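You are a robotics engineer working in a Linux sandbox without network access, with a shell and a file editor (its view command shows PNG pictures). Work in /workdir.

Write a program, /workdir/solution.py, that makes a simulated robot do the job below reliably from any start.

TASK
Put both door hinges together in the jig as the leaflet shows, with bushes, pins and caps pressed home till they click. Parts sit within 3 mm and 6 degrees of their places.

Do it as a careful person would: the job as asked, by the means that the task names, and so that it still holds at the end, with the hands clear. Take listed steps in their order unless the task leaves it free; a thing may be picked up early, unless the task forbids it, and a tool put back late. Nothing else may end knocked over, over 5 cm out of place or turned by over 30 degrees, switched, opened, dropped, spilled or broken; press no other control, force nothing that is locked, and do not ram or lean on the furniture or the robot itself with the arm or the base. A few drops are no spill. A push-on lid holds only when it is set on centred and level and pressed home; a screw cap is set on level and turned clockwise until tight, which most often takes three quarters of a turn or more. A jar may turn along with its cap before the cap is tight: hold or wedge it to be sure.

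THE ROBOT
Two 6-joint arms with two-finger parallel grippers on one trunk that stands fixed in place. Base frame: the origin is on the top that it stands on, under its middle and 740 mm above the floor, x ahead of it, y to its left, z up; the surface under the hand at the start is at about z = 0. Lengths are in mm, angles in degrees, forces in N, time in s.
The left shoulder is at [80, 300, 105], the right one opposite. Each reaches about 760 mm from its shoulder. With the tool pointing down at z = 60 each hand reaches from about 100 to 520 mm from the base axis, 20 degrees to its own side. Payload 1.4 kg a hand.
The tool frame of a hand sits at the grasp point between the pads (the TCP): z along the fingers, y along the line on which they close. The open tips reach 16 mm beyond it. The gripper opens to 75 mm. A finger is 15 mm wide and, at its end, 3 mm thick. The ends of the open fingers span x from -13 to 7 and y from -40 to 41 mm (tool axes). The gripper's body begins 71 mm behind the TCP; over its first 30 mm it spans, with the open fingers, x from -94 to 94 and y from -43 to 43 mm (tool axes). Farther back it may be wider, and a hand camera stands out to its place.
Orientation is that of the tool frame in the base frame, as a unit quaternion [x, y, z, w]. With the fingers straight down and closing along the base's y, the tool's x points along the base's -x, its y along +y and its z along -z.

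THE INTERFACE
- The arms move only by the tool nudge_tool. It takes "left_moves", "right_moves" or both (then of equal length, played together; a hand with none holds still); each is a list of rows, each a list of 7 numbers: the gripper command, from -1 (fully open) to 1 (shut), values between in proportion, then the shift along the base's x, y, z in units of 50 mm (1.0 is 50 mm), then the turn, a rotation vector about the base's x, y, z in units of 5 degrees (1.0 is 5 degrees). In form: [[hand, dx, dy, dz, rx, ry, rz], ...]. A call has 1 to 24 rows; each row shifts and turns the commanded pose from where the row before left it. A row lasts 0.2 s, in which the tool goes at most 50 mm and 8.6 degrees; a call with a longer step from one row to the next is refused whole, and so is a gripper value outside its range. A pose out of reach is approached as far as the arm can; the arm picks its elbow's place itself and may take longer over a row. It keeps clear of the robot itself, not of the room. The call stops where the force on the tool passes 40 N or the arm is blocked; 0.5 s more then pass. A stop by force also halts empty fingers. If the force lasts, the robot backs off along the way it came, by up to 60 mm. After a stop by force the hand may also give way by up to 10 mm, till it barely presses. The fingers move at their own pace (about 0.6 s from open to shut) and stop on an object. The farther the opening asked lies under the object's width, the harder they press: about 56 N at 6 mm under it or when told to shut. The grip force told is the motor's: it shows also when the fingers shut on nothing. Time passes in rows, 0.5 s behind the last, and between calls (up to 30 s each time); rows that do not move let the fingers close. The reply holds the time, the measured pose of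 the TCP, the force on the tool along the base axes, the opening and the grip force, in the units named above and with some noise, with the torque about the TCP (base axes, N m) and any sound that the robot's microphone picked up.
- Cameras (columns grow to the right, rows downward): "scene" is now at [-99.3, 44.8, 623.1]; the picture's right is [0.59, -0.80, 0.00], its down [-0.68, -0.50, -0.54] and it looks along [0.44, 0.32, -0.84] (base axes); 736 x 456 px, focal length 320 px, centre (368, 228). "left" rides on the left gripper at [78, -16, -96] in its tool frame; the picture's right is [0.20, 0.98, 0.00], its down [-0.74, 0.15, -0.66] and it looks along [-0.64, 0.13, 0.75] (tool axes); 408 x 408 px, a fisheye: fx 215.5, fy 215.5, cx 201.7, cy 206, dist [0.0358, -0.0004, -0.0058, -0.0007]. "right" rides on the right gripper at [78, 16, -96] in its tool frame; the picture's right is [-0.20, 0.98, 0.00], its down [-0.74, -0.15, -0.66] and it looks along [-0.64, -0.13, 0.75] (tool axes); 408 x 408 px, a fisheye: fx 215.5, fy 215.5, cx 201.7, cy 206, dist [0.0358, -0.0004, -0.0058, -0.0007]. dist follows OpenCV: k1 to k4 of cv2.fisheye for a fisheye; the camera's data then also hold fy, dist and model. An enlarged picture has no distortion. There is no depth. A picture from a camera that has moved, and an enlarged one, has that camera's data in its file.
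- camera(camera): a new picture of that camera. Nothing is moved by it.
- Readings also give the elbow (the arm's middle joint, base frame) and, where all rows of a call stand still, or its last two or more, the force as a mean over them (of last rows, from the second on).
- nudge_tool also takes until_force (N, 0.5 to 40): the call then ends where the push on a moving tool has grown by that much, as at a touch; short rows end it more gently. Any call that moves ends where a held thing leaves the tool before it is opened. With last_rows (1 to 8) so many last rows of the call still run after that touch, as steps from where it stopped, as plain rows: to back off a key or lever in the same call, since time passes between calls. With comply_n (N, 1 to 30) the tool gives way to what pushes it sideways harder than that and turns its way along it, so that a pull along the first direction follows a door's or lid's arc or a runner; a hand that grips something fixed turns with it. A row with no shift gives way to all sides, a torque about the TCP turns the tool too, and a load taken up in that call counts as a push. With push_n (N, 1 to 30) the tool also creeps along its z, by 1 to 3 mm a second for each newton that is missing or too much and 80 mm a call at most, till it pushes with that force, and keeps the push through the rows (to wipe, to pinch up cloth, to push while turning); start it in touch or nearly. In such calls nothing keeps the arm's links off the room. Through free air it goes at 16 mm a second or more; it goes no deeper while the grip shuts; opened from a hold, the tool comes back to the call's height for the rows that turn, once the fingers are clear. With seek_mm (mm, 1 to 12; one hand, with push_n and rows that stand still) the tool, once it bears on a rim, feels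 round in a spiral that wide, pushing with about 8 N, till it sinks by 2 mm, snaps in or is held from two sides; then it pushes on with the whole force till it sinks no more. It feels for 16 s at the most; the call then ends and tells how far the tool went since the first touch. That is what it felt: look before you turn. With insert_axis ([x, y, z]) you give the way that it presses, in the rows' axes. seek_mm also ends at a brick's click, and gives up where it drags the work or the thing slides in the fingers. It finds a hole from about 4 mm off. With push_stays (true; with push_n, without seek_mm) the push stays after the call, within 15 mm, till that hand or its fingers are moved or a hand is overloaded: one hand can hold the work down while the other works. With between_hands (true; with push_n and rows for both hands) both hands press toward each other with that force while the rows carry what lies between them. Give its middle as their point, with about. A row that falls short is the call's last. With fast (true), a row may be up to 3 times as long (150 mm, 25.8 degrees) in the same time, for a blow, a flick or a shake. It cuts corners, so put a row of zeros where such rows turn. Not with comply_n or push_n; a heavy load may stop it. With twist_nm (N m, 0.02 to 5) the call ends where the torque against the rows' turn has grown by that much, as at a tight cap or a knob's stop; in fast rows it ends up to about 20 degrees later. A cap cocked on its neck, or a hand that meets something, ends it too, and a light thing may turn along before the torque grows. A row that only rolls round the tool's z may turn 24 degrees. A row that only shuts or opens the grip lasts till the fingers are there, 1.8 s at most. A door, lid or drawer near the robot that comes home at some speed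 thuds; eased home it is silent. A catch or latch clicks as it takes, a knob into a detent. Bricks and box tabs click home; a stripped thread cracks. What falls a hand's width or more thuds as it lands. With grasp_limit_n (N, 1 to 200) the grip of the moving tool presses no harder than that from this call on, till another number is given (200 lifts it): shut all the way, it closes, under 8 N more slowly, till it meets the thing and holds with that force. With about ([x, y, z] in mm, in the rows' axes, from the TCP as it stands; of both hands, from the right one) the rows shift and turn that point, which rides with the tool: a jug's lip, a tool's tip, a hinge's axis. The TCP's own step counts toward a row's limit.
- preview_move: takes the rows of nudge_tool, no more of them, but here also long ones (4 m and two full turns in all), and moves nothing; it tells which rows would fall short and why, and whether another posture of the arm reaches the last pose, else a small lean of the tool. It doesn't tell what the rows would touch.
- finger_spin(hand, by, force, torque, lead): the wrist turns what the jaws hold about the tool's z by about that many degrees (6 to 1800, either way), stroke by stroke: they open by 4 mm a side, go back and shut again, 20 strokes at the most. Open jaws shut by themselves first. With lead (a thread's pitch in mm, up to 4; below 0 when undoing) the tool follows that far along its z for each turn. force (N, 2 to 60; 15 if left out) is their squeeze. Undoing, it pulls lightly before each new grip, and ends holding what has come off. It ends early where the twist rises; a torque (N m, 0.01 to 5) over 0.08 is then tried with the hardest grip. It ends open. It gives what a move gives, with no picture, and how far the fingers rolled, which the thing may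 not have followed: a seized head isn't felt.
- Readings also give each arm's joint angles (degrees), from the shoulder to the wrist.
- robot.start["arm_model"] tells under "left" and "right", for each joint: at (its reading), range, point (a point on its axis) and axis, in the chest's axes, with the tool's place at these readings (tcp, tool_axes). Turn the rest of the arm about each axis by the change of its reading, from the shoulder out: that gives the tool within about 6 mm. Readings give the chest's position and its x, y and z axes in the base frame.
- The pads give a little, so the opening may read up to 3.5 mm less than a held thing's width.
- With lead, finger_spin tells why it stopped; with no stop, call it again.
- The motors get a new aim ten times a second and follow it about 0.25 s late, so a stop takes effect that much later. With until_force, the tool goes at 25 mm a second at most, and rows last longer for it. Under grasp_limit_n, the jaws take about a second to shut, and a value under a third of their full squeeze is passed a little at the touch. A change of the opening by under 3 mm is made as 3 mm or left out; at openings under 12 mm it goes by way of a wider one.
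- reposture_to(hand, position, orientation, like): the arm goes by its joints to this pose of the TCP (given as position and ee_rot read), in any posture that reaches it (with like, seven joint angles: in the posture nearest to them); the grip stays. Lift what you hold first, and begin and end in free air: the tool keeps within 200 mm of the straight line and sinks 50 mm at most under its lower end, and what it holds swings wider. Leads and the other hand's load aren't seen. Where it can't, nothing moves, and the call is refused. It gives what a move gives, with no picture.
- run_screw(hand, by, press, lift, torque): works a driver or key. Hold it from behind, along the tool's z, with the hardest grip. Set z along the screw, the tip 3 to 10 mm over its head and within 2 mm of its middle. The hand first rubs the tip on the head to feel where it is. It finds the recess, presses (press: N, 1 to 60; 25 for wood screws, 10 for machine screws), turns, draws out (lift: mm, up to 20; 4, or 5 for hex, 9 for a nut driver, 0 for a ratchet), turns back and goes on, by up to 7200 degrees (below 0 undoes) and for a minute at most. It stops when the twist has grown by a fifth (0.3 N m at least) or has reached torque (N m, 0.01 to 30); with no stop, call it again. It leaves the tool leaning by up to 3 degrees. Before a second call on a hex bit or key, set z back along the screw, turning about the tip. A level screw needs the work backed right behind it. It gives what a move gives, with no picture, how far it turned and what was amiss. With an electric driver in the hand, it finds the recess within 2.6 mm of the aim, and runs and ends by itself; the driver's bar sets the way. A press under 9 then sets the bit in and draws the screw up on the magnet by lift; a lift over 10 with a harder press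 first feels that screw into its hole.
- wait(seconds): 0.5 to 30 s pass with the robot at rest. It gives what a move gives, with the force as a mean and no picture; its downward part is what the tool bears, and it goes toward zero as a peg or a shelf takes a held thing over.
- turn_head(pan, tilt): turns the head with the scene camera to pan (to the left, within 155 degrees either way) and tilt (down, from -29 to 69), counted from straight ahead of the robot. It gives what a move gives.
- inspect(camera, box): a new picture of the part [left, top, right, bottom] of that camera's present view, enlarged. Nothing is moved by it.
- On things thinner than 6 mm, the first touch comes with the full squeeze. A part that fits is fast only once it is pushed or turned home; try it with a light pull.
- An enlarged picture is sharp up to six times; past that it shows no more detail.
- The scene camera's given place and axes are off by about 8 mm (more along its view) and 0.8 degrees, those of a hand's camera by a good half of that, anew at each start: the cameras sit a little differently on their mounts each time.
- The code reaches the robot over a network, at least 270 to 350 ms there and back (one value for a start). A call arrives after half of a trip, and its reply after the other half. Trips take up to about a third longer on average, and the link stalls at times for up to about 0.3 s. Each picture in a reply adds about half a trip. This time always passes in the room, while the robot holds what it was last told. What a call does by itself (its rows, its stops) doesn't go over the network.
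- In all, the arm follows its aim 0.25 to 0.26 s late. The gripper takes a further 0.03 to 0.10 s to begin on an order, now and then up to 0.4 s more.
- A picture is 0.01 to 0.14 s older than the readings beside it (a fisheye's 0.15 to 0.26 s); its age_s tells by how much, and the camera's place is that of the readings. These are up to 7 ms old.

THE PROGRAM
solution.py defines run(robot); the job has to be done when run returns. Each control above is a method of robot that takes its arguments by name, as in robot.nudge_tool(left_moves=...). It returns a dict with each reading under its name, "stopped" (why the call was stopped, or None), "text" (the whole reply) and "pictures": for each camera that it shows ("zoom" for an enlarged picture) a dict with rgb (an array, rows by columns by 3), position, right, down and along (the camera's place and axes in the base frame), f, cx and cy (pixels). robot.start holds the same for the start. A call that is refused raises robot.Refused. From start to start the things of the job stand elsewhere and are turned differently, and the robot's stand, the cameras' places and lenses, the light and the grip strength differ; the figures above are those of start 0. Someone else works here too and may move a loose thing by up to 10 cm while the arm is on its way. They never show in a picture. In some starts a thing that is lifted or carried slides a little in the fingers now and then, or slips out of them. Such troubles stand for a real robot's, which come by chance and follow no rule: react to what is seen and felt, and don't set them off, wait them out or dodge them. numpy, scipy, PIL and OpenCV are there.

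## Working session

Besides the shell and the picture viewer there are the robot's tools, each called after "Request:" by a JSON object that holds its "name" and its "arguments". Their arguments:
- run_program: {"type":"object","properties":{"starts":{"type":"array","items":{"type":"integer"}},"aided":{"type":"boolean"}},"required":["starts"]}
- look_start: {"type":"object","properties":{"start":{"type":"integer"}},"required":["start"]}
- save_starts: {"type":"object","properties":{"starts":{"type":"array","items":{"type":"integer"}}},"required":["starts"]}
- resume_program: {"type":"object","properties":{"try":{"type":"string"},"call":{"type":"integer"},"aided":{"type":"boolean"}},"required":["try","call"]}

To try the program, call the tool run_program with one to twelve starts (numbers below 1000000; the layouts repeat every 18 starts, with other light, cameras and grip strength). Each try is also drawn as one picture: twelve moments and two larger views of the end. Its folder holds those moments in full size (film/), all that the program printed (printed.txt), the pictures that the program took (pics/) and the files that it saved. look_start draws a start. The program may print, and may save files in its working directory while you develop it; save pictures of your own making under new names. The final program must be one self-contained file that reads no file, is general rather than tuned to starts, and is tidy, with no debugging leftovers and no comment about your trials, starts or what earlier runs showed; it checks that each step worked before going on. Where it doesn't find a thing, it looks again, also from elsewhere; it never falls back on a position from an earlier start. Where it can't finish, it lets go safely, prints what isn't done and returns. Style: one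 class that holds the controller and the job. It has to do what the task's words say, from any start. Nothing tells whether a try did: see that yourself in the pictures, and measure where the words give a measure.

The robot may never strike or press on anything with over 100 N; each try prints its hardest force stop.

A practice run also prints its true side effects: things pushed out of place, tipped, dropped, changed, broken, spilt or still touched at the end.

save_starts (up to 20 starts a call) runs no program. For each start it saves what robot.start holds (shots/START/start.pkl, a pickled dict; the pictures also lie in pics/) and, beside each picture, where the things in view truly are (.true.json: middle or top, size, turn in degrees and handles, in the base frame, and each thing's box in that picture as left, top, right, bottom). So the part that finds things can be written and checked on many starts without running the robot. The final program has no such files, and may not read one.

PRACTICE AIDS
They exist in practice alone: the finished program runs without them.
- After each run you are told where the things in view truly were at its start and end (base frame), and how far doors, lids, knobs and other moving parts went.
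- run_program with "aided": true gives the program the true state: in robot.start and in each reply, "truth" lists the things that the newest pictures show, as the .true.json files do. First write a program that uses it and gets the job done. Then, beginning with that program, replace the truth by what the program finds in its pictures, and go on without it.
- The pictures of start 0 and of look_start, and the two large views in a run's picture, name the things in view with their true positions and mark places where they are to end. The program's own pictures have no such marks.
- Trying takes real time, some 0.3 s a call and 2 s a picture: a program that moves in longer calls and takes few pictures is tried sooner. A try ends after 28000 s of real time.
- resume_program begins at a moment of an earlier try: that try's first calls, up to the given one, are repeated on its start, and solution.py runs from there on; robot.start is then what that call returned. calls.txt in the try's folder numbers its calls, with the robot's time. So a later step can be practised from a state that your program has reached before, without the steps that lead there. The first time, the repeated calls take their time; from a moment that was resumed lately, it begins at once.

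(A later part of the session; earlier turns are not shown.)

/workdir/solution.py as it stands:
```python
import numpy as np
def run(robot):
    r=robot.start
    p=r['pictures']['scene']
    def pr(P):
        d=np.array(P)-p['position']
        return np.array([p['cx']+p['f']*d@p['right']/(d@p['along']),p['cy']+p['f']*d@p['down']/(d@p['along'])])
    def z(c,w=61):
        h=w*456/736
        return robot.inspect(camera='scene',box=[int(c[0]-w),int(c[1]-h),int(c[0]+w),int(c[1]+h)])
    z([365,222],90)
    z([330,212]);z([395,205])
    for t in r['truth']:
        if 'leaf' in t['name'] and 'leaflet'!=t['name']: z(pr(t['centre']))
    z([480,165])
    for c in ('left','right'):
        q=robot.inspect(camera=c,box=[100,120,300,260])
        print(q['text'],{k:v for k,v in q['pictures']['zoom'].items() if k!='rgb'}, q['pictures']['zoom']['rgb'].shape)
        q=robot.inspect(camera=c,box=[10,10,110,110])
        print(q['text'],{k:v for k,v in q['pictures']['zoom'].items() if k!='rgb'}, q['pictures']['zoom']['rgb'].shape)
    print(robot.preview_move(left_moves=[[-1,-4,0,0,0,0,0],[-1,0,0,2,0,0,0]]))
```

View /workdir/view/a.png

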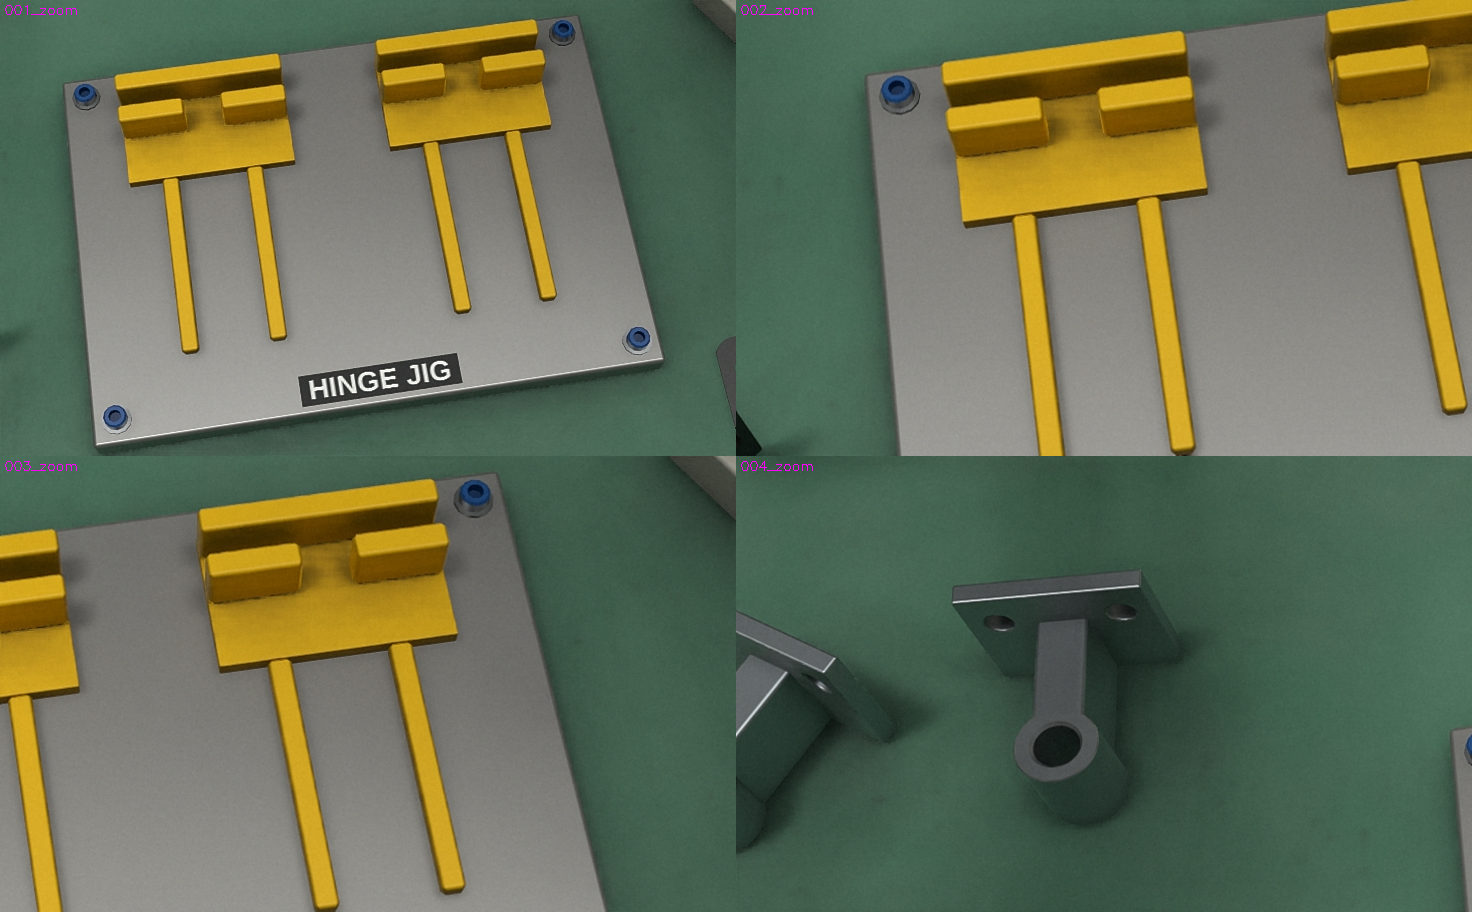

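View /workdir/view/b.png

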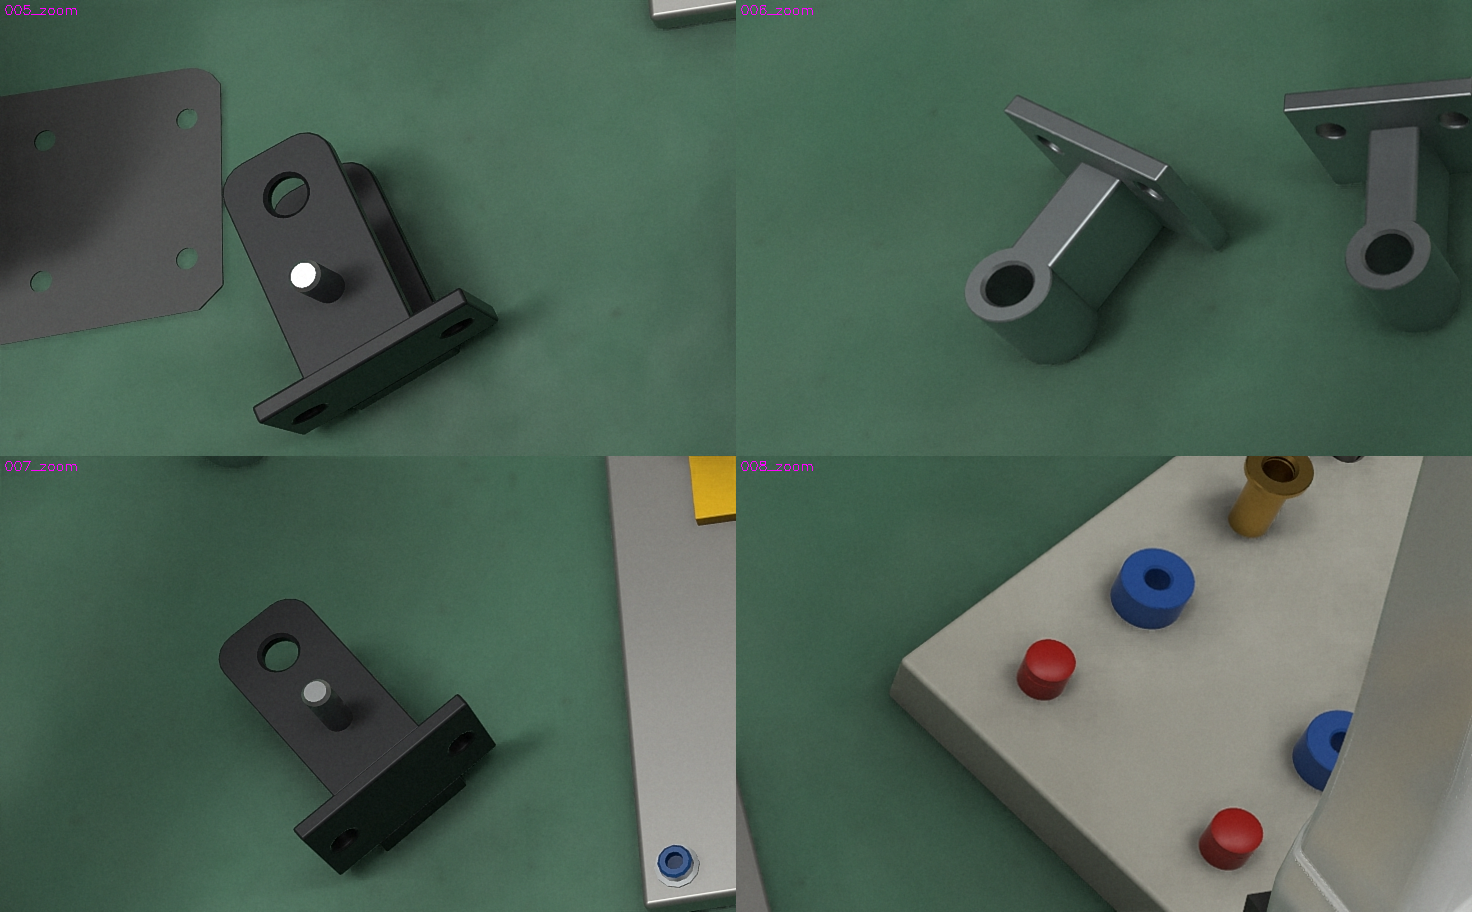

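View /workdir/view/c.png

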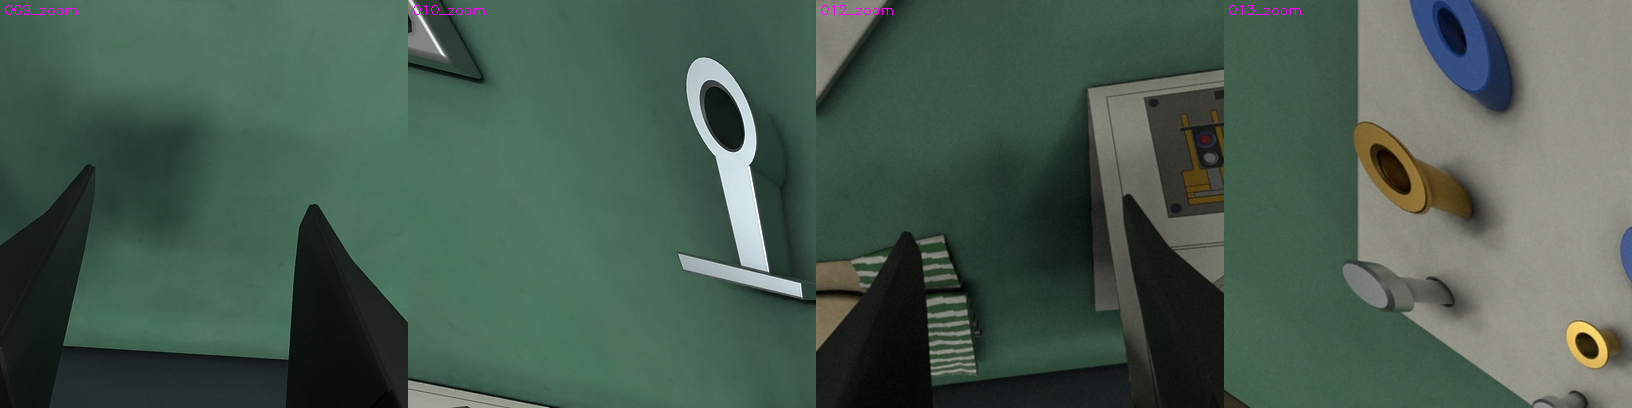

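```bash
cd /workdir; cat > /tmp/k.py <<'E'
import pickle, numpy as np
from scipy.spatial.transform import Rotation as Ro
np.set_printoptions(precision=3,suppress=True,linewidth=150)
for s in (0,3):
  d=pickle.load(open(f'shots/{s}/start.pkl','rb'))
  for h in ('left','right'):
    m=d['arm_model'][h]
    P=np.array(m['point']);A=np.array(m['axis']);tcp=np.array(m['tcp']);Rt=np.array(m['tool_axes']).T
    tgt=[0,0,0,90,0,90,0]
    for i in range(7):
        if i==2: continue
        R=Ro.from_rotvec(A[i]/np.linalg.norm(A[i])*np.radians(tgt[i]-m['at'][i])).as_matrix()
        for j in range(i+1,7):
            P[j]=P[i]+R@(P[j]-P[i]);A[j]=R@A[j]
        tcp=P[i]+R@(tcp-P[i]);Rt=R@Rt
    print(h,m['range']);print(np.hstack([P,A]));print(tcp);print(Rt)
E
python3 /tmp/k.py
```

```text
left [[-148.0, 173.0], [-88.0, 118.0], [0.0, 0.0], [2.0, 175.0], [-88.0, 88.0], [2.0, 178.0], [-118.0, 118.0]]
[[ 60.    300.    -40.9     0.      0.     -1.   ]
 [ 80.001 299.968  -0.      0.      1.      0.   ]
 [ 80.001 299.968  -0.      0.      0.      0.   ]
 [ 79.952 300.021 264.041   0.      1.      0.   ]
 [325.005 299.931 324.097   0.      1.      0.   ]
 [399.055 299.952 363.549  -0.     -0.      1.   ]
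 [434.317 300.03  324.044  -1.      0.     -0.   ]]
[565.357 300.011 280.098]
[[ 0. -0.  1.]
 [ 0.  1. -0.]
 [-1.  0.  0.]]
right [[-148.0, 173.0], [-88.0, 118.0], [0.0, 0.0], [2.0, 175.0], [-88.0, 88.0], [2.0, 178.0], [-118.0, 118.0]]
[[  60.    -300.     -40.9      0.       0.       1.   ]
 [  80.001 -299.957   -0.       0.       1.       0.   ]
 [  80.001 -299.957   -0.       0.       0.       0.   ]
 [  79.99  -299.933  263.98     0.       1.      -0.   ]
 [ 324.997 -300.012  323.963    0.       1.      -0.   ]
 [ 398.905 -300.006  363.479    0.      -0.      -1.   ]
 [ 434.25  -300.058  323.957    1.      -0.      -0.   ]]
[ 565.282 -299.976  280.01 ]
[[ 0.  0.  1.]
 [-0.  1. -0.]
 [-1.  0. -0.]]
left [[-148.0, 173.0], [-88.0, 118.0], [0.0, 0.0], [2.0, 175.0], [-88.0, 88.0], [2.0, 178.0], [-118.0, 118.0]]
[[ 60.    300.    -40.9     0.      0.     -1.   ]
 [ 80.008 300.016   0.     -0.      1.      0.   ]
 [ 80.008 300.016   0.      0.      0.      0.   ]
 [ 80.059 299.999 264.075  -0.      1.      0.   ]
 [324.975 299.983 324.003  -0.      1.      0.   ]
 [398.971 299.981 363.587   0.      0.      1.   ]
 [434.247 299.993 324.053  -1.      0.      0.   ]]
[565.307 300.009 280.046]
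[[-0.  0.  1.]
 [-0.  1. -0.]
 [-1. -0. -0.]]
right [[-148.0, 173.0], [-88.0, 118.0], [0.0, 0.0], [2.0, 175.0], [-88.0, 88.0], [2.0, 178.0], [-118.0, 118.0]]
[[  60.    -300.     -40.9      0.       0.       1.   ]
 [  80.041 -299.971   -0.      -0.       1.       0.   ]
 [  80.041 -299.971   -0.       0.       0.       0.   ]
 [  80.019 -300.008  264.056   -0.       1.      -0.   ]
 [ 324.985 -299.977  324.002   -0.       1.      -0.   ]
 [ 398.952 -299.968  363.534   -0.       0.      -1.   ]
 [ 434.294 -300.01   324.013    1.       0.      -0.   ]]
[ 565.286 -299.968  280.057]
[[-0. -0.  1.]
 [-0.  1.  0.]
 [-1.  0. -0.]]
```

```bash
cd /workdir; cat > util.py <<'E'
import json, numpy as np, cv2
np.set_printoptions(precision=2,suppress=True,linewidth=170)
def load(path):
    path=path[:-4] if path.endswith('.png') else path
    d=json.load(open(path+'.json'))
    for k in ('position','right','down','along','dist'):
        if k in d: d[k]=np.array(d[k],float)
    d['rgb']=cv2.imread(path+'.png')[:,:,::-1].copy()
    return d
def back(p,u,v,z):
    d=p['along']+p['right']*(u-p['cx'])/p['f']+p['down']*(v-p['cy'])/p['f']
    return p['position']+d*(z-p['position'][2])/d[2]
E
python3 - <<'E'
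from util import *
p=load('runs/005_start1/pics/001_zoom')
z=10
C=[back(p,*q,z) for q in [(64,85),(578,16),(663,359),(96,445)]]
print(C,[np.linalg.norm(C[i]-C[(i+1)%4]) for i in range(4)])
o=np.mean(C,0); ex=(C[1]-C[0]+C[2]-C[3]); ex/=np.linalg.norm(ex); ey=np.cross([0,0,1],ex)
def L(u,v,z): 
    q=back(p,u,v,z)-o; return np.array([q@ex,q@ey,z])
print(o,ex)
for n,q,z in [('bolt',(85,94),17),('bolt',(563,29),17),('bolt',(638,337),17),('bolt',(115,416),17),
 ('rail',(182,351),15),('rail',(199,349),15),('rail',(270,339),15),('rail',(287,336),15),('rail',(455,312),15),('rail',(471,310),15),('rail',(540,298),15),('rail',(556,296),15),
 ('pad',(130,183),15),('pad',(294,160),15),('pad',(390,147),15),('pad',(551,124),15),
 ('back',(115,75),35),('back',(279,54),35),('back',(116,88),35),('back',(281,67),35),('back',(376,40),35),('back',(536,20),35),
 ('front',(118,107),35),('front',(182,99),35),('front',(119,121),35),('front',(221,93),35),('front',(284,86),35),
 ('frontfoot',(123,138),15),('frontfoot',(187,130),15),('frontfoot',(224,125),15),('frontfoot',(288,117),15)]:
    print(n,L(*q,z))
E
```

```text
[array([259.18,  85.42,  10.  ]), array([ 258.05, -164.11,   10.  ]), array([  80.45, -164.13,   10.  ]), array([80.95, 84.89, 10.  ])] [np.float64(249.53572841764236), np.float64(177.59873216946937), np.float64(249.02827128401384), np.float64(178.2346561248576)]
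[169.66 -39.48  10.  ] [-0. -1.  0.]
bolt [-114.68   78.61   17.  ]
bolt [113.97  78.65  17.  ]
bolt [114.68 -79.34  17.  ]
bolt [-113.95  -79.74   17.  ]
rail [-82.88 -54.29  15.  ]
rail [-75.45 -54.52  15.  ]
rail [-44.24 -54.72  15.  ]
rail [-36.71 -54.49  15.  ]
rail [ 37.99 -54.82  15.  ]
rail [ 45.13 -54.98  15.  ]
rail [ 76.34 -54.13  15.  ]
rail [ 83.54 -54.29  15.  ]
pad [-98.14  30.23  15.  ]
pad [-22.36  30.27  15.  ]
pad [22.44 30.05 15.  ]
pad [98.5  30.31 15.  ]
back [-97.77  75.84  35.  ]
back [-22.24  75.22  35.  ]
back [-97.89  69.01  35.  ]
back [-22.21  68.28  35.  ]
back [23.02 75.69 35.  ]
back [98.21 74.82 35.  ]
front [-97.82  59.08  35.  ]
front [-68.76  58.7   35.  ]
front [-97.98  51.86  35.  ]
front [-50.92  59.04  35.  ]
front [-22.13  58.21  35.  ]
frontfoot [-99.31  53.82  15.  ]
frontfoot [-69.52  53.39  15.  ]
frontfoot [-52.21  53.34  15.  ]
frontfoot [-22.19  52.91  15.  ]
```

```bash
cd /workdir; cat > kin.py <<'E'
import numpy as np
from scipy.spatial.transform import Rotation
def rot(v): return Rotation.from_rotvec(np.radians(v)).as_matrix()
def rotvec(R): return np.degrees(Rotation.from_matrix(R).as_rotvec())
DOWN=np.diag([-1.,1,-1])
def tool(yaw=0,pitch=0,roll=0): return rot([0,0,yaw])@rot([0,-pitch,0])@rot([roll,0,0])@DOWN
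R0=np.array([[0.,0,1],[0,1,0],[-1,0,0]])
SIDE={'left':1,'right':-1}
def fk(hand,a):
    R1=rot([0,0,a[0]]); p=np.array([60.,300*SIDE[hand],105])+R1@[20,0,0]
    p=p+R1@rot([0,a[1],0])@[0,0,264]
    p=p+R1@rot([0,a[1]+a[2],0])@[245,0,60]
    R=R1@rot([0,a[1]+a[2]+a[3],0]); p=p+R@[74,0,0]
    R=R@rot([0,0,a[4]])@rot([a[5],0,0])@R0
    return p+R@[44,0,166.3],R
def ik(hand,p,R):
    w=p-R@[44,0,166.3]-[60,300*SIDE[hand],105]
    a1=np.degrees(np.arctan2(w[1],w[0]))
    M=rot([0,0,-a1])@R@R0.T
    a5=np.arcsin(np.clip(M[1,0],-1,1)); ph=np.arctan2(-M[2,0],M[0,0]); a6=np.arctan2(-M[1,2],M[1,1])
    r=np.hypot(w[0],w[1])-20-74*np.cos(ph); z=w[2]+74*np.sin(ph)
    L2=np.hypot(245,60); d=np.hypot(r,z)
    c=(264**2+d*d-L2**2)/(2*264*d)
    if abs(c)>1: return None
    a2=np.arctan2(r,z)-np.arccos(c)
    f=np.arctan2(60,245)-np.arctan2(z-264*np.cos(a2),r-264*np.sin(a2))
    return np.array([a1,*np.degrees([a2,f-a2,ph-f,a5,a6])])
def margin(hand,a):
    if a is None: return -99
    lo=np.array([-173 if hand=='left' else -148,-88,-88,-88,-88,-118]); hi=np.array([148 if hand=='left' else 173,118,85,88,88,118])
    return min((a-lo).min(),(hi-a).min())
def angles(hand,q):
    s=SIDE[hand]; return np.array([-s*q[0],q[1],q[3]-90,q[4],s*(q[5]-90),-s*q[6]])
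E
python3 - <<'E'
from kin import *
import pickle
np.set_printoptions(precision=2,suppress=True,linewidth=170)
for s in (0,3,10):
  d=pickle.load(open(f'shots/{s}/start.pkl','rb'))
  for h in SIDE:
    a=angles(h,d[h+'_joint angles']); p,R=fk(h,a)
    print(a,p-d[h+'_position'],rotvec(R@Rotation.from_quat(d[h+'_ee_rot']).as_matrix().T),ik(h,p,R)-a)
a=np.array([20,10,-20,50,30,70.]);print(ik('left',*fk('left',a)))
for pitch in (0,10,20,30):
  for yaw in (0,90):
    print(pitch,yaw,[ (r,max([z for z in range(0,400,5) if margin('left',ik('left',np.array([60+r,300,z]),rot([0,-pitch,0])@tool(yaw)))>0],default=None)) for r in (60,100,150,200,250,300,350,400,450,500,550)])
E
cat > base.py <<'E'
class B:
    def __init__(s,robot):
        s.r=robot; s.st=robot.start; s.g={'left':-1,'right':-1}
    def pose(s,h):
        return np.array(s.st[h+'_position']),Rotation.from_quat(s.st[h+'_ee_rot']).as_matrix()
    def rows(s,h,rows,**k):
        s.st=s.r.nudge_tool(**{h+'_moves':[[float(x) for x in r] for r in rows]},**k); return s.st
    def show(s,h,tag=''):
        p,R=s.pose(h)
        print(tag,'t',s.st['clock'],p,rotvec(R@DOWN.T),'F',s.st[h+'_ft_force'],'w',s.st[h+'_gripper_width'],s.st[h+'_grip_force'],s.st['stopped'],[ (k,v) for k,v in s.st.items() if 'reach' in k or 'sound' in k or 'heard' in k])
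    def go(s,h,p,R,step=35,**k):
        p0,R0_=s.pose(h); d=np.array(p)-p0; w=rotvec(R@R0_.T)
        n=int(max(np.linalg.norm(d)/step,np.linalg.norm(w)/8))+1
        row=[s.g[h],*(d/50/n),*(w/5/n)]
        while n>0:
            s.rows(h,[row]*min(n,24),**k); n-=24
        q,Q=s.pose(h); print('go err',q-p,rotvec(Q@R.T),s.st['stopped'],[ (k,v) for k,v in s.st.items() if 'reach' in k])
E
cat kin.py base.py > solution.py; cat >> solution.py <<'E'
np.set_printoptions(precision=2,suppress=True,linewidth=170)
def run(robot):
    b=B(robot); h='right'
    b.show(h)
    b.go(h,[300,-200,110],tool(20)); b.show(h)
    for i in range(3):
        b.rows(h,[[-1,0,0,0,0,0,0]]); b.show(h,'zero')
    b.st=robot.wait(seconds=2); b.show(h,'wait')
    for ax in range(3):
        for d in (1,1,1,1,1,1,-1,-1,-1,-1,-1,-1,3,3,-3,-3,10,-10):
            row=[-1,0,0,0,0,0,0]; row[1+ax]=d/50
            p0,_=b.pose(h); b.rows(h,[row]); print(ax,d,b.pose(h)[0]-p0,end=' '); b.show(h)
    for ax in range(3):
        for d in (1,1,1,-1,-1,-1,5,-5):
            row=[-1,0,0,0,0,0,0]; row[4+ax]=d/5
            p0,_=b.pose(h); b.rows(h,[row]); print(ax,d,b.pose(h)[0]-p0,end=' '); b.show(h)
E
```

```text
[ -0.5  25.5 -15.3  80.6  -0.3  -0.6] [ 0.34  0.12 -0.21] [ 0.05  0.   -0.01] [-0. -0.  0.  0.  0. -0.]
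[  0.4  25.2 -13.9  80.5   0.3   0.6] [-0.13 -0.04 -0.09] [-0.06 -0.03  0.03] [-0. -0.  0.  0. -0. -0.]
[-10.1  -9.7 -15.4  86.8  -2.3 -10.6] [-0.27  0.15 -0.19] [-0.01  0.02  0.03] [-0. -0.  0. -0.  0. -0.]
[-62.1  21.7 -10.3  77.9  -0.5 -61.8] [ 0.06 -0.01 -0.01] [-0.05 -0.    0.04] [ 0.  0. -0.  0. -0.  0.]
[-10.  -10.  -15.4  86.9  -2.4 -10.4] [ 0.01 -0.01 -0.03] [-0.07  0.05  0.01] [-0. -0.  0. -0. -0. -0.]
[-58.8   1.5  13.1  75.   -0.3 -58.8] [ 0.02 -0.24  0.36] [-0.04 -0.07 -0.12] [-0.  0. -0.  0.  0. -0.]
[ 20.  10. -20.  50.  30.  70.]
0 0 [(60, 120), (100, 145), (150, 165), (200, 175), (250, 175), (300, 165), (350, 145), (400, 110), (450, 50), (500, None), (550, None)]
0 90 [(60, 95), (100, 125), (150, 155), (200, 170), (250, 175), (300, 175), (350, 165), (400, 140), (450, 100), (500, 35), (550, None)]
10 0 [(60, 130), (100, 165), (150, 195), (200, 210), (250, 215), (300, 210), (350, 195), (400, 170), (450, 125), (500, 45), (550, None)]
10 90 [(60, 95), (100, 140), (150, 180), (200, 205), (250, 220), (300, 225), (350, 215), (400, 200), (450, 170), (500, 125), (550, 30)]
20 0 [(60, 145), (100, 190), (150, 225), (200, 245), (250, 255), (300, 255), (350, 250), (400, 225), (450, 190), (500, 135), (550, 25)]
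20 90 [(60, 70), (100, 155), (150, 215), (200, 245), (250, 265), (300, 270), (350, 270), (400, 260), (450, 235), (500, 195), (550, 130)]
30 0 [(60, 170), (100, 225), (150, 265), (200, 290), (250, 300), (300, 305), (350, 300), (400, 280), (450, 250), (500, 200), (550, 130)]
30 90 [(60, 40), (100, 135), (150, 245), (200, 290), (250, 315), (300, 325), (350, 325), (400, 315), (450, 295), (500, 260), (550, 205)]
```

Request:
{"name": "run_program", "arguments": {"starts": [1]}}

```text
start 1: the program ran to its end; ended at 96 s after 83 calls; force stops 0; side effects: none; picture: runs/006_start1/film.png
truly, at the start (base frame, mm): body leaf middle [286.0, 191.0, 22.0], turned -93.0 degrees; forked door leaf middle [26.0, 162.0, 33.0], turned -68.0 degrees; stop roller middle [210.0, -361.0, 28.0], turned 120.0 degrees; body leaf middle [289.0, 295.0, 22.0], turned -125.0 degrees; forked door leaf middle [152.0, 156.0, 33.0], turned -55.0 degrees; stop roller middle [279.0, -320.0, 28.0], turned 120.0 degrees; hinge bush middle [235.0, -404.0, 36.0], turned 120.0 degrees; hinge pin middle [260.0, -447.0, 32.0], turned 120.0 degrees; roller cap middle [185.0, -317.0, 29.0], turned 120.0 degrees; hinge bush middle [304.0, -364.0, 36.0], turned 120.0 degrees; hinge pin middle [329.0, -407.0, 32.0], turned 120.0 degrees; roller cap middle [254.0, -277.0, 29.0], turned 120.0 degrees; hinge parts board middle [257.0, -362.0, 15.0], turned -60.0 degrees; leaflet middle [510.0, -56.0, 133.0], turned -95.0 degrees; work gloves middle [549.0, -512.0, 13.0], turned -98.0 degrees
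truly, at the end (base frame, mm): body leaf middle [286.0, 191.0, 22.0], turned -93.0 degrees; forked door leaf middle [26.0, 162.0, 33.0], turned -68.0 degrees; stop roller middle [210.0, -361.0, 28.0], turned 120.0 degrees; body leaf middle [289.0, 295.0, 22.0], turned -125.0 degrees; forked door leaf middle [152.0, 156.0, 33.0], turned -55.0 degrees; stop roller middle [279.0, -320.0, 28.0], turned 120.0 degrees; hinge bush middle [235.0, -404.0, 36.0], turned 120.0 degrees; hinge pin middle [260.0, -447.0, 32.0], turned 120.0 degrees; roller cap middle [185.0, -317.0, 29.0], turned 120.0 degrees; hinge bush middle [304.0, -364.0, 36.0], turned 120.0 degrees; hinge pin middle [329.0, -407.0, 32.0], turned 120.0 degrees; roller cap middle [254.0, -277.0, 29.0], turned 120.0 degrees; hinge parts board middle [257.0, -362.0, 15.0], turned -60.0 degrees; leaflet middle [510.0, -56.0, 133.0], turned -95.0 degrees; work gloves middle [549.0, -512.0, 13.0], turned -98.0 degrees
2 -199.1  108.8] [ 1.38  0.35 19.58] F [0.0, 0.5, -1.1] w 75.0 0.1 None []
0 1 [-0.5 -0.5  0.2]  t 71.7 [ 300.7 -199.6  109. ] [ 2.3  -0.12 19.81] F [0.1, 0.7, 0.5] w 75.0 0.0 None []
0 -1 [ 0.1  0.  -0.1]  t 72.8 [ 300.8 -199.6  108.9] [ 2.07 -0.12 19.81] F [-0.3, 0.0, 0.4] w 75.0 0.1 None []
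0 -1 [-0.1 -1.   0.2]  t 73.9 [ 300.7 -200.6  109.1] [ 1.38 -0.12 19.92] F [-0.1, -0.6, -0.8] w 75.0 0.1 None []
0 -1 [-0.5  0.1 -0.1]  t 75.0 [ 300.2 -200.5  109. ] [ 0.35 -0.23 20.04] F [-3.5, -1.6, -1.5] w 75.0 0.2 None []
0 5 [0.8 0.9 0.9]  t 76.1 [ 301.  -199.6  109.9] [ 4.26 -0.69 19.82] F [2.4, 1.2, 0.3] w 75.0 0.0 None []
0 -5 [-2.5 -1.7  0.2]  t 77.2 [ 298.5 -201.3  110.1] [ 0.35 -0.12 20.28] F [-1.0, -1.0, -2.4] w 75.0 0.0 None []
1 1 [ 0.8  0.3 -0.6]  t 78.3 [ 299.3 -201.   109.5] [ 0.35  0.69 20.15] F [-3.1, -0.5, -1.5] w 75.0 0.0 None []
1 1 [ 0.2  0.2 -0.5]  t 79.4 [ 299.5 -200.8  109. ] [ 0.12  1.61 20.15] F [-2.2, -0.9, -1.4] w 75.0 0.0 None []
1 1 [ 0.1 -0.5  0.1]  t 80.5 [ 299.6 -201.3  109.1] [ 0.    2.65 19.92] F [-3.9, -1.0, -2.3] w 75.0 0.0 None []
1 -1 [1. 1. 0.]  t 81.6 [ 300.6 -200.3  109.1] [ 0.12  2.3  20.03] F [1.5, 0.9, -0.2] w 75.0 0.1 None []
1 -1 [-0.5 -0.3  0. ]  t 82.7 [ 300.1 -200.6  109.1] [ 0.12  1.73 20.15] F [0.6, 1.0, -0.2] w 75.0 0.2 None []
1 -1 [-0.3  0.3  0.2]  t 83.8 [ 299.8 -200.3  109.3] [ 0.23  0.92 20.17] F [1.4, -0.1, 1.6] w 75.0 0.2 None []
1 5 [-1.3  0.1  0.9]  t 84.9 [ 298.5 -200.2  110.2] [ 0.69  4.49 20.05] F [-3.4, -0.6, -1.4] w 75.0 0.1 None []
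1 -5 [ 3.1  0.1 -1.4]  t 86.1 [ 301.6 -200.1  108.8] [ 0.35  0.81 20.15] F [4.4, 0.7, 1.9] w 75.0 0.0 None []
2 1 [-1.6  0.1 -0.1]  t 87.2 [ 300.  -200.   108.7] [ 0.46  0.46 20.62] F [-1.2, 1.1, -0.4] w 75.0 0.1 None []
2 1 [0.1 0.1 0. ]  t 88.2 [ 300.1 -199.9  108.7] [ 0.46  0.46 21.32] F [-0.5, 0.3, -0.1] w 75.0 0.1 None []
2 1 [0.  0.1 0. ]  t 89.4 [ 300.1 -199.8  108.7] [ 0.35  0.46 22.15] F [-0.3, -1.0, -0.4] w 75.0 0.1 None []
2 -1 [-0.1  0.2  0.1]  t 90.5 [ 300.  -199.6  108.8] [ 0.35  0.46 22.15] F [2.8, 0.5, 1.4] w 75.0 0.0 None []
2 -1 [ 0.   0.  -0.1]  t 91.6 [ 300.  -199.6  108.7] [ 0.35  0.46 21.56] F [0.6, 0.5, 0.1] w 75.0 0.1 None []
2 -1 [0.2 0.1 0. ]  t 93.0 [ 300.2 -199.5  108.7] [ 0.35  0.35 20.51] F [2.8, 2.2, 0.6] w 75.0 0.1 None []
2 5 [ 0.3 -0.9  0. ]  t 94.1 [ 300.5 -200.4  108.7] [ 0.35  0.35 24.24] F [1.0, 0.1, 0.2] w 75.0 0.2 None []
2 -5 [-0.3  0.7  0.1]  t 95.3 [ 300.2 -199.7  108.8] [ 0.12  0.35 20.39] F [1.1, 2.2, -0.3] w 75.0 0.2 None []
```

```bash
cd /workdir; cut -c1-140 runs/006_start1/printed.txt | head -62
```

```text
 t 0.0 [ 396.7 -295.   126.3] [ 0.57  1.03 -0.11] F [0.1, -0.2, -0.9] w 75.0 0.1 None []
go err [ 1.  -1.6 -2.1] [0.22 0.74 0.17] None []
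 t 1.6 [ 301.  -201.6  107.9] [ 0.35  0.69 20.17] F [4.0, 0.7, 1.4] w 75.0 0.1 None []
zero t 2.8 [ 300.6 -201.9  107.6] [ 0.23  0.81 20.17] F [1.6, 0.7, 0.3] w 75.0 0.0 None []
zero t 3.8 [ 300.6 -202.   107.6] [ 0.23  0.81 20.17] F [1.6, 0.2, 0.7] w 75.0 0.1 None []
zero t 4.9 [ 300.6 -202.   107.6] [ 0.23  0.81 20.17] F [2.5, 1.2, 0.8] w 75.0 0.0 None []
wait t 7.8 [ 300.5 -202.   107.6] [ 0.23  0.81 20.17] F [2.4, 0.5, 1.1] w 75.0 0.1 None []
0 1 [-0.1  0.6  0. ]  t 8.9 [ 300.4 -201.4  107.6] [ 0.23  0.92 20.17] F [-0.4, -1.1, -0.9] w 75.0 0.1 None []
0 1 [ 0.1 -0.2  0. ]  t 10.0 [ 300.5 -201.6  107.6] [ 0.23  0.92 20.17] F [-1.6, -1.6, -1.4] w 75.0 0.0 None []
0 1 [0.4 0.3 0.3]  t 11.1 [ 300.9 -201.3  107.9] [ 0.23  0.81 20.17] F [-1.4, -0.7, -1.5] w 75.0 0.0 None []
0 1 [0.9 0.4 0.8]  t 12.2 [ 301.8 -200.9  108.7] [ 0.35  0.46 20.15] F [-2.1, -1.6, -1.6] w 75.0 0.0 None []
0 1 [1.3 0.5 0.7]  t 13.4 [ 303.1 -200.4  109.4] [ 0.35  0.23 20.17] F [-3.1, -1.3, -2.3] w 75.0 0.1 None []
0 1 [ 0.7 -0.6  0.7]  t 14.5 [ 303.8 -201.   110.1] [ 0.35  0.23 20.15] F [-2.9, -1.3, -1.7] w 75.0 0.1 None []
0 -1 [0.2 0.8 0.1]  t 15.6 [ 304.  -200.2  110.2] [ 0.46  0.12 20.17] F [-0.9, -1.2, -0.6] w 75.0 0.0 None []
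0 -1 [0.1 0.  0. ]  t 16.7 [ 304.1 -200.2  110.2] [ 0.46  0.12 20.17] F [-2.1, -0.9, -0.7] w 75.0 0.0 None []
0 -1 [-0.1  0.   0.1]  t 17.8 [ 304.  -200.2  110.3] [ 0.46  0.12 20.17] F [1.0, 0.3, 1.1] w 75.0 0.0 None []
0 -1 [-0.2  0.1  0. ]  t 18.9 [ 303.8 -200.1  110.3] [ 0.46  0.12 20.17] F [1.5, 0.4, 0.6] w 75.0 0.0 None []
0 -1 [-0.1  0.  -0.2]  t 20.0 [ 303.7 -200.1  110.1] [ 0.35  0.12 20.17] F [1.2, 0.0, 0.8] w 75.0 0.0 None []
0 -1 [-1.6  0.  -1. ]  t 21.1 [ 302.1 -200.1  109.1] [ 0.35  0.35 20.28] F [1.1, -0.1, 0.9] w 75.0 0.1 None []
0 3 [ 0.1 -0.4 -0.1]  t 22.2 [ 302.2 -200.5  109. ] [ 0.35  0.46 20.15] F [-2.9, -1.0, -2.1] w 75.0 0.0 None []
0 3 [ 1.8 -0.1  0.9]  t 23.5 [ 304.  -200.6  109.9] [ 0.35  0.12 20.04] F [-2.4, -0.5, -0.9] w 75.0 0.1 None []
0 -3 [-0.1  0.4  0. ]  t 24.6 [ 303.9 -200.2  109.9] [ 0.35  0.12 20.15] F [1.0, 0.0, 0.5] w 75.0 0.1 None []
0 -3 [-1.7  0.3 -0.6]  t 25.7 [ 302.2 -199.9  109.3] [ 0.35  0.35 20.17] F [2.9, -0.5, 1.2] w 75.0 0.1 None []
0 10 [ 4.1 -0.3  0.7]  t 26.8 [ 306.3 -200.2  110. ] [ 0.35  0.   20.15] F [-2.9, -0.8, -1.4] w 75.0 0.1 None []
0 -10 [-6.  -0.7 -2.5]  t 27.9 [ 300.3 -200.9  107.5] [ 0.23  0.69 20.17] F [3.9, 0.9, 0.5] w 75.0 0.0 None []
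1 1 [-0.4  0.8 -0.1]  t 29.0 [ 299.9 -200.1  107.4] [ 0.23  0.69 20.28] F [1.5, -1.3, 1.3] w 75.0 0.0 None []
1 1 [-0.5  0.7  0. ]  t 30.1 [ 299.4 -199.4  107.4] [ 0.23  0.81 20.28] F [-0.6, -0.6, -0.5] w 75.0 0.1 None []
1 1 [-0.1  0.9  0.1]  t 31.1 [ 299.3 -198.5  107.5] [ 0.23  0.69 20.28] F [-0.2, -0.7, -1.6] w 75.0 0.0 None []
1 1 [-0.2  0.5  0.1]  t 32.3 [ 299.1 -198.   107.6] [ 0.23  0.69 20.28] F [-1.1, -1.2, -1.4] w 75.0 0.1 None []
1 1 [-0.3  1.5  0.1]  t 33.4 [ 298.8 -196.5  107.7] [ 0.23  0.69 20.28] F [-1.5, -0.6, -1.2] w 75.0 0.0 None []
1 1 [0.2 1.5 0.9]  t 34.4 [ 299.  -195.   108.6] [ 0.35  0.46 20.28] F [-0.4, -1.0, -0.9] w 75.0 0.0 None []
1 -1 [0.1 0.  0. ]  t 35.5 [ 299.1 -195.   108.6] [ 0.35  0.46 20.28] F [-0.8, -0.2, -0.6] w 75.0 0.0 None []
1 -1 [ 0.3 -0.5  0.1]  t 36.6 [ 299.4 -195.5  108.7] [ 0.35  0.46 20.15] F [0.4, 0.6, -1.2] w 75.0 0.1 None []
1 -1 [ 0.1 -0.1 -0.2]  t 37.8 [ 299.5 -195.6  108.5] [ 0.35  0.35 20.15] F [0.0, -0.6, 0.1] w 75.0 0.1 None []
1 -1 [ 0.2 -0.5  0.1]  t 39.0 [ 299.7 -196.1  108.6] [ 0.35  0.35 20.04] F [0.1, 0.1, -0.1] w 75.0 0.0 None []
1 -1 [ 0.  -0.1  0. ]  t 40.1 [ 299.7 -196.2  108.6] [ 0.35  0.35 20.04] F [-0.2, 0.4, 0.9] w 75.0 0.1 None []
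1 -1 [ 0.1 -1.   0.2]  t 41.1 [ 299.8 -197.2  108.8] [ 0.35  0.35 20.04] F [1.8, 1.6, 0.1] w 75.0 0.1 None []
1 3 [-0.1  0.5 -0.1]  t 42.2 [ 299.7 -196.7  108.7] [ 0.35  0.46 20.04] F [0.2, 0.1, -0.5] w 75.0 0.2 None []
1 3 [-0.4  1.3 -0.1]  t 43.4 [ 299.3 -195.4  108.6] [ 0.35  0.46 20.17] F [0.0, -1.1, -1.1] w 75.0 0.0 None []
1 -3 [ 0.3 -0.3  0. ]  t 44.5 [ 299.6 -195.7  108.6] [ 0.35  0.35 20.15] F [1.1, 1.2, -0.4] w 75.0 0.1 None []
1 -3 [ 0.2 -1.5 -0.4]  t 45.6 [ 299.8 -197.2  108.2] [ 0.35  0.46 20.04] F [2.1, 1.3, 1.1] w 75.0 0.2 None []
1 10 [-2.2  5.2  0. ]  t 46.7 [ 297.6 -192.   108.2] [ 0.35  0.46 20.15] F [-1.6, -1.4, -0.4] w 75.0 0.1 None []
1 -10 [ 2.1 -5.5 -0.1]  t 47.9 [ 299.7 -197.5  108.1] [ 0.35  0.46 20.04] F [1.8, 1.5, 0.8] w 75.0 0.1 None []
2 1 [ 0.2 -0.8  0.1]  t 49.0 [ 299.9 -198.3  108.2] [ 0.35  0.46 20.04] F [0.5, 0.1, -1.4] w 75.0 0.1 None []
2 1 [-0.3 -0.2  0.2]  t 50.1 [ 299.6 -198.5  108.4] [ 0.23  0.58 20.04] F [-2.0, -0.1, -2.1] w 75.0 0.0 None []
2 1 [-0.2  0.1  0.4]  t 51.2 [ 299.4 -198.4  108.8] [ 0.23  0.69 20.04] F [-0.5, 0.0, -1.4] w 75.0 0.1 None []
2 1 [ 0.4 -0.3  1.3]  t 52.5 [ 299.8 -198.7  110.1] [ 0.23  0.69 20.04] F [-1.6, 0.5, -1.3] w 75.0 0.0 None []
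2 1 [-0.1  0.   1.3]  t 53.6 [ 299.7 -198.7  111.4] [ 0.23  0.69 20.04] F [0.5, -0.3, -1.6] w 75.0 0.0 None []
2 1 [-0.5  0.   0.2]  t 54.7 [ 299.2 -198.7  111.6] [ 0.23  0.69 20.04] F [0.1, 0.0, -0.6] w 75.0 0.1 None []
2 -1 [0.2 0.2 0. ]  t 55.9 [ 299.4 -198.5  111.6] [ 0.23  0.69 20.04] F [0.7, 0.8, 0.2] w 75.0 0.0 None []
2 -1 [0.1 0.  0. ]  t 57.1 [ 299.5 -198.5  111.6] [ 0.23  0.69 20.04] F [1.2, 0.3, -0.1] w 75.0 0.1 None []
2 -1 [ 0.  -0.1  0. ]  t 58.3 [ 299.5 -198.6  111.6] [ 0.23  0.69 20.04] F [1.7, 0.1, -0.5] w 75.0 0.1 None []
2 -1 [0.1 0.1 0. ]  t 59.4 [ 299.6 -198.5  111.6] [ 0.23  0.58 20.04] F [1.1, 0.0, -0.4] w 75.0 0.0 None []
2 -1 [ 0.3 -0.2 -0.2]  t 60.5 [ 299.9 -198.7  111.4] [ 0.23  0.58 20.04] F [2.0, 1.2, 0.9] w 75.0 0.1 None []
2 -1 [ 0.2  0.4 -0.3]  t 61.6 [ 300.1 -198.3  111.1] [ 0.23  0.46 20.04] F [0.9, 1.1, 0.0] w 75.0 0.1 None []
2 3 [-0.4  0.   0.1]  t 62.8 [ 299.7 -198.3  111.2] [ 0.23  0.58 20.04] F [-0.2, 0.2, -0.4] w 75.0 0.0 None []
2 3 [-1.5  0.1  0.5]  t 63.8 [ 298.2 -198.2  111.7] [ 0.12  0.81 20.04] F [0.9, 0.0, -0.1] w 75.0 0.1 None []
2 -3 [ 1.1 -0.2 -0.2]  t 65.0 [ 299.3 -198.4  111.5] [ 0.23  0.69 20.04] F [0.6, 1.5, -0.1] w 75.0 0.0 None []
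2 -3 [ 1.   0.  -0.3]  t 66.1 [ 300.3 -198.4  111.2] [ 0.23  0.35 20.04] F [1.7, 1.5, 1.6] w 75.0 0.1 None []
2 10 [-1.3 -0.4  4.5]  t 67.2 [ 299.  -198.8  115.7] [ 0.12  0.81 20.04] F [-1.2, -0.4, -1.5] w 75.0 0.0 None []
2 -10 [ 2.3  1.  -5.3]  t 68.3 [ 301.3 -197.8  110.4] [ 0.23  0.12 20.04] F [1.0, 0.4, 1.2] w 75.0 0.1 None []
0 1 [ 0.  -1.6 -0.7]  t 69.4 [ 301.3 -199.4  109.7] [ 0.58  0.35 19.81] F [1.7, 0.9, 0.1] w 75.0 0.1 None []
```

```bash
cd /workdir; cat >> base.py <<'E'
    def fish(s,h,P):
        p,R=s.pose(h); sg=SIDE[h]
        C=np.array([[0.2*sg,0.98,0],[-0.74,0.15*sg,-0.66],[-0.64,0.13*sg,0.75]])
        d=C@(R.T@(np.array(P)-p)-[78,-16*sg,-96]); r=np.hypot(d[0],d[1]); th=np.arctan2(r,d[2]); th*=1+0.0358*th*th
        return np.array([201.7,206])+215.5*th*d[:2]/r, np.linalg.norm(d)
    def zoom(s,h,P,size):
        c,D=s.fish(h,P); w=215.5*size/2/D
        return s.r.inspect(camera=h,box=[int(max(0,c[0]-w)),int(max(0,c[1]-w)),int(min(408,c[0]+w)),int(min(408,c[1]+w))])
E
cat kin.py base.py > solution.py; cat >> solution.py <<'E'
np.set_printoptions(precision=2,suppress=True,linewidth=170)
def run(robot):
    b=B(robot); h='left'
    def view(h,T,yaw,pitch,size,back=25,up=70):
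        R=tool(yaw,pitch); p=np.array(T)+R@[-back,0,-up]
        print(T,yaw,pitch,p,margin(h,ik(h,p,R)))
        b.go(h,p,R); robot.wait(seconds=0.5); b.zoom(h,T,size)
    for yaw,pitch in ((0,0),(-50,0),(-100,0),(-130,10),(-60,-20),(30,-20),(80,0)):
        view(h,[286,191,25],yaw,pitch,105,-10,70)
    b.go(h,[250,200,130],tool(0))
    for yaw,pitch in ((0,0),(-50,0),(-100,0),(-150,0),(-60,-20),(30,-20)):
        view(h,[152,156,35],yaw,pitch,110,-10,75)
    b.go(h,[350,300,120],tool(0))
    for g in (-1,-0.5,0,0.5,1):
        b.g[h]=g; b.rows(h,[[g,0,0,0,0,0,0]]*4); b.show(h); robot.wait(seconds=0.5)
        robot.inspect(camera=h,box=[100,130,300,330])
    robot.inspect(camera=h,box=[168,160,236,228])
    robot.camera(camera=h)
    h='right'
    b.go(h,[300,-330,130],tool(0))
    for T,size in (([304,-364,38],55),([329,-407,40],60),([279,-320,28],45),([254,-277,28],40)):
        view(h,T,0,0,size,-5,55)
    b.go(h,[260,-330,130],tool(0))
    view(h,[257,-362,22],0,0,230,-20,110)
    for yaw,pitch in ((60,0),(0,0),(110,0),(150,0)):
        view(h,[215,-100,25],yaw,pitch,120,-10,70)
        robot.inspect(camera=h,box=[60,20,340,300])
E
```

```text
(no output)
```

Request:
{"name": "run_program", "arguments": {"starts": [1]}}

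```text
start 1: the program ran to its end; ended at 124 s after 91 calls; force stops 0; side effects: none; picture: runs/007_start1/film.png
truly, at the start (base frame, mm): body leaf middle [286.0, 191.0, 22.0], turned -93.0 degrees; forked door leaf middle [26.0, 162.0, 33.0], turned -68.0 degrees; stop roller middle [210.0, -361.0, 28.0], turned 120.0 degrees; body leaf middle [289.0, 295.0, 22.0], turned -125.0 degrees; forked door leaf middle [152.0, 156.0, 33.0], turned -55.0 degrees; stop roller middle [279.0, -320.0, 28.0], turned 120.0 degrees; hinge bush middle [235.0, -404.0, 36.0], turned 120.0 degrees; hinge pin middle [260.0, -447.0, 32.0], turned 120.0 degrees; roller cap middle [185.0, -317.0, 29.0], turned 120.0 degrees; hinge bush middle [304.0, -364.0, 36.0], turned 120.0 degrees; hinge pin middle [329.0, -407.0, 32.0], turned 120.0 degrees; roller cap middle [254.0, -277.0, 29.0], turned 120.0 degrees; hinge parts board middle [257.0, -362.0, 15.0], turned -60.0 degrees; leaflet middle [510.0, -56.0, 133.0], turned -95.0 degrees; work gloves middle [549.0, -512.0, 13.0], turned -98.0 degrees
truly, at the end (base frame, mm): body leaf middle [233.0, 222.0, 22.0], turned -85.0 degrees; forked door leaf middle [26.0, 162.0, 33.0], turned -68.0 degrees; stop roller middle [210.0, -361.0, 28.0], turned 120.0 degrees; body leaf middle [289.0, 295.0, 22.0], turned -125.0 degrees; forked door leaf middle [152.0, 156.0, 33.0], turned -55.0 degrees; stop roller middle [279.0, -320.0, 28.0], turned 120.0 degrees; hinge bush middle [235.0, -404.0, 36.0], turned 120.0 degrees; hinge pin middle [260.0, -447.0, 32.0], turned 120.0 degrees; roller cap middle [185.0, -317.0, 29.0], turned 120.0 degrees; hinge bush middle [304.0, -364.0, 36.0], turned 120.0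 degrees; hinge pin middle [329.0, -407.0, 32.0], turned 120.0 degrees; roller cap middle [254.0, -277.0, 29.0], turned 120.0 degrees; hinge parts board middle [257.0, -362.0, 15.0], turned -60.0 degrees; leaflet middle [510.0, -56.0, 133.0], turned -95.0 degrees
 -3.2 ] [ 0.4   0.71 -0.7 ] None []
[286, 191, 25] 80 0 [284.26 181.15  95.  ] 19.138597615537464
go err [-0.16 -1.15  2.5 ] [-0.29 -0.54  0.59] None []
go err [-0.4  0.9 -1. ] [-0.23 -0.34  0.57] None []
[152, 156, 35] 0 0 [142. 156. 110.] 13.129027398848464
go err [3.1 1.2 3.8] [ 0.11  0.46 -0.8 ] None []
[152, 156, 35] -50 0 [145.57 163.66 110.  ] 14.021704248771854
go err [-4.97  1.14 -2.9 ] [0.29 0.62 0.82] None []
[152, 156, 35] -100 0 [153.74 165.85 110.  ] 13.547770162287804
go err [ 3.36 -3.55 -0.3 ] [-0.72  0.14  0.02] None []
[152, 156, 35] -150 0 [160.66 161.   110.  ] 11.585051137590753
go err [-0.56 -3.3   1.8 ] [-0.64  0.18  0.02] None []
[152, 156, 35] -60 -20 [160.13 141.92 108.9 ] 2.2490460941857435
go err [ 0.17  4.08 -2.1 ] [-0.32  0.27 -1.34] None []
[152, 156, 35] 30 -20 [166.08 164.13 108.9 ] 9.596197300837147
go err [-0.18  0.17  1.  ] [0.06 0.29 0.1 ] None []
go err [-6.3 -5.9  1.2] [-0.8   0.46  0.8 ] None []
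 t 64.8 [343.8 294.2 121.1] [-0.8   0.46  0.8 ] F [-2.3, 0.1, -0.6] w 75.0 0.1 None []
 t 68.6 [344.2 294.6 120.9] [-0.8   0.46  0.46] F [-1.8, -0.3, -0.7] w 56.0 0.0 None []
 t 72.7 [345.7 294.7 120.4] [-0.8   0.46  0.46] F [-3.6, -0.3, -1.4] w 38.1 0.0 None []
 t 76.5 [346.4 295.3 120.4] [-0.8   0.34  0.46] F [-0.5, 0.1, -0.2] w 19.0 0.1 None []
 t 80.5 [346.5 295.3 120.5] [-0.8   0.46  0.46] F [-2.7, 0.5, -1.6] w 0.0 40.6 None []
go err [0.6 1.2 0.4] [0.23 0.34 0.  ] None []
[304, -364, 38] 0 0 [ 299. -364.   93.] 19.71735782381316
go err [-3.  -0.4  0.1] [ 0.11 -0.46 -0.11] None []
[329, -407, 40] 0 0 [ 324. -407.   95.] 18.095438440099002
go err [ 0.3  2.9 -0.3] [-0.23 -0.34  0.11] None []
[279, -320, 28] 0 0 [ 274. -320.   83.] 22.1610693981997
go err [ 2.9 -6.1 -2.1] [0.23 1.03 0.  ] None []
[254, -277, 28] 0 0 [ 249. -277.   83.] 21.68159358783015
go err [2.4 3.3 1.8] [-0.11 -0.69  0.34] None []
go err [-2.4 -1.2 -2.5] [-0.23 -0.11 -0.23] None []
[257, -362, 22] 0 0 [ 237. -362.  132.] 10.224508257008097
go err [ 5.  -0.9  2.2] [-0.46 -0.34 -0.23] None []
[215, -100, 25] 60 0 [ 210.   -108.66   95.  ] 19.317363472790163
go err [-6.7  -2.14 -1.1 ] [-0.73  1.03 -0.67] None []
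[215, -100, 25] 0 0 [ 205. -100.   95.] 19.426938016456916
go err [-0.9  4.8  0.6] [-0.11  0.11  1.26] None []
[215, -100, 25] 110 0 [ 218.42 -109.4    95.  ] 19.435457196570567
go err [ 4.18 -0.1   1.4 ] [ 0.51 -0.08 -1.04] None []
[215, -100, 25] 150 0 [ 223.66 -105.     95.  ] 19.2755956239062
go err [0.14 1.1  1.4 ] [ 0.39  0.13 -0.02] None []
```

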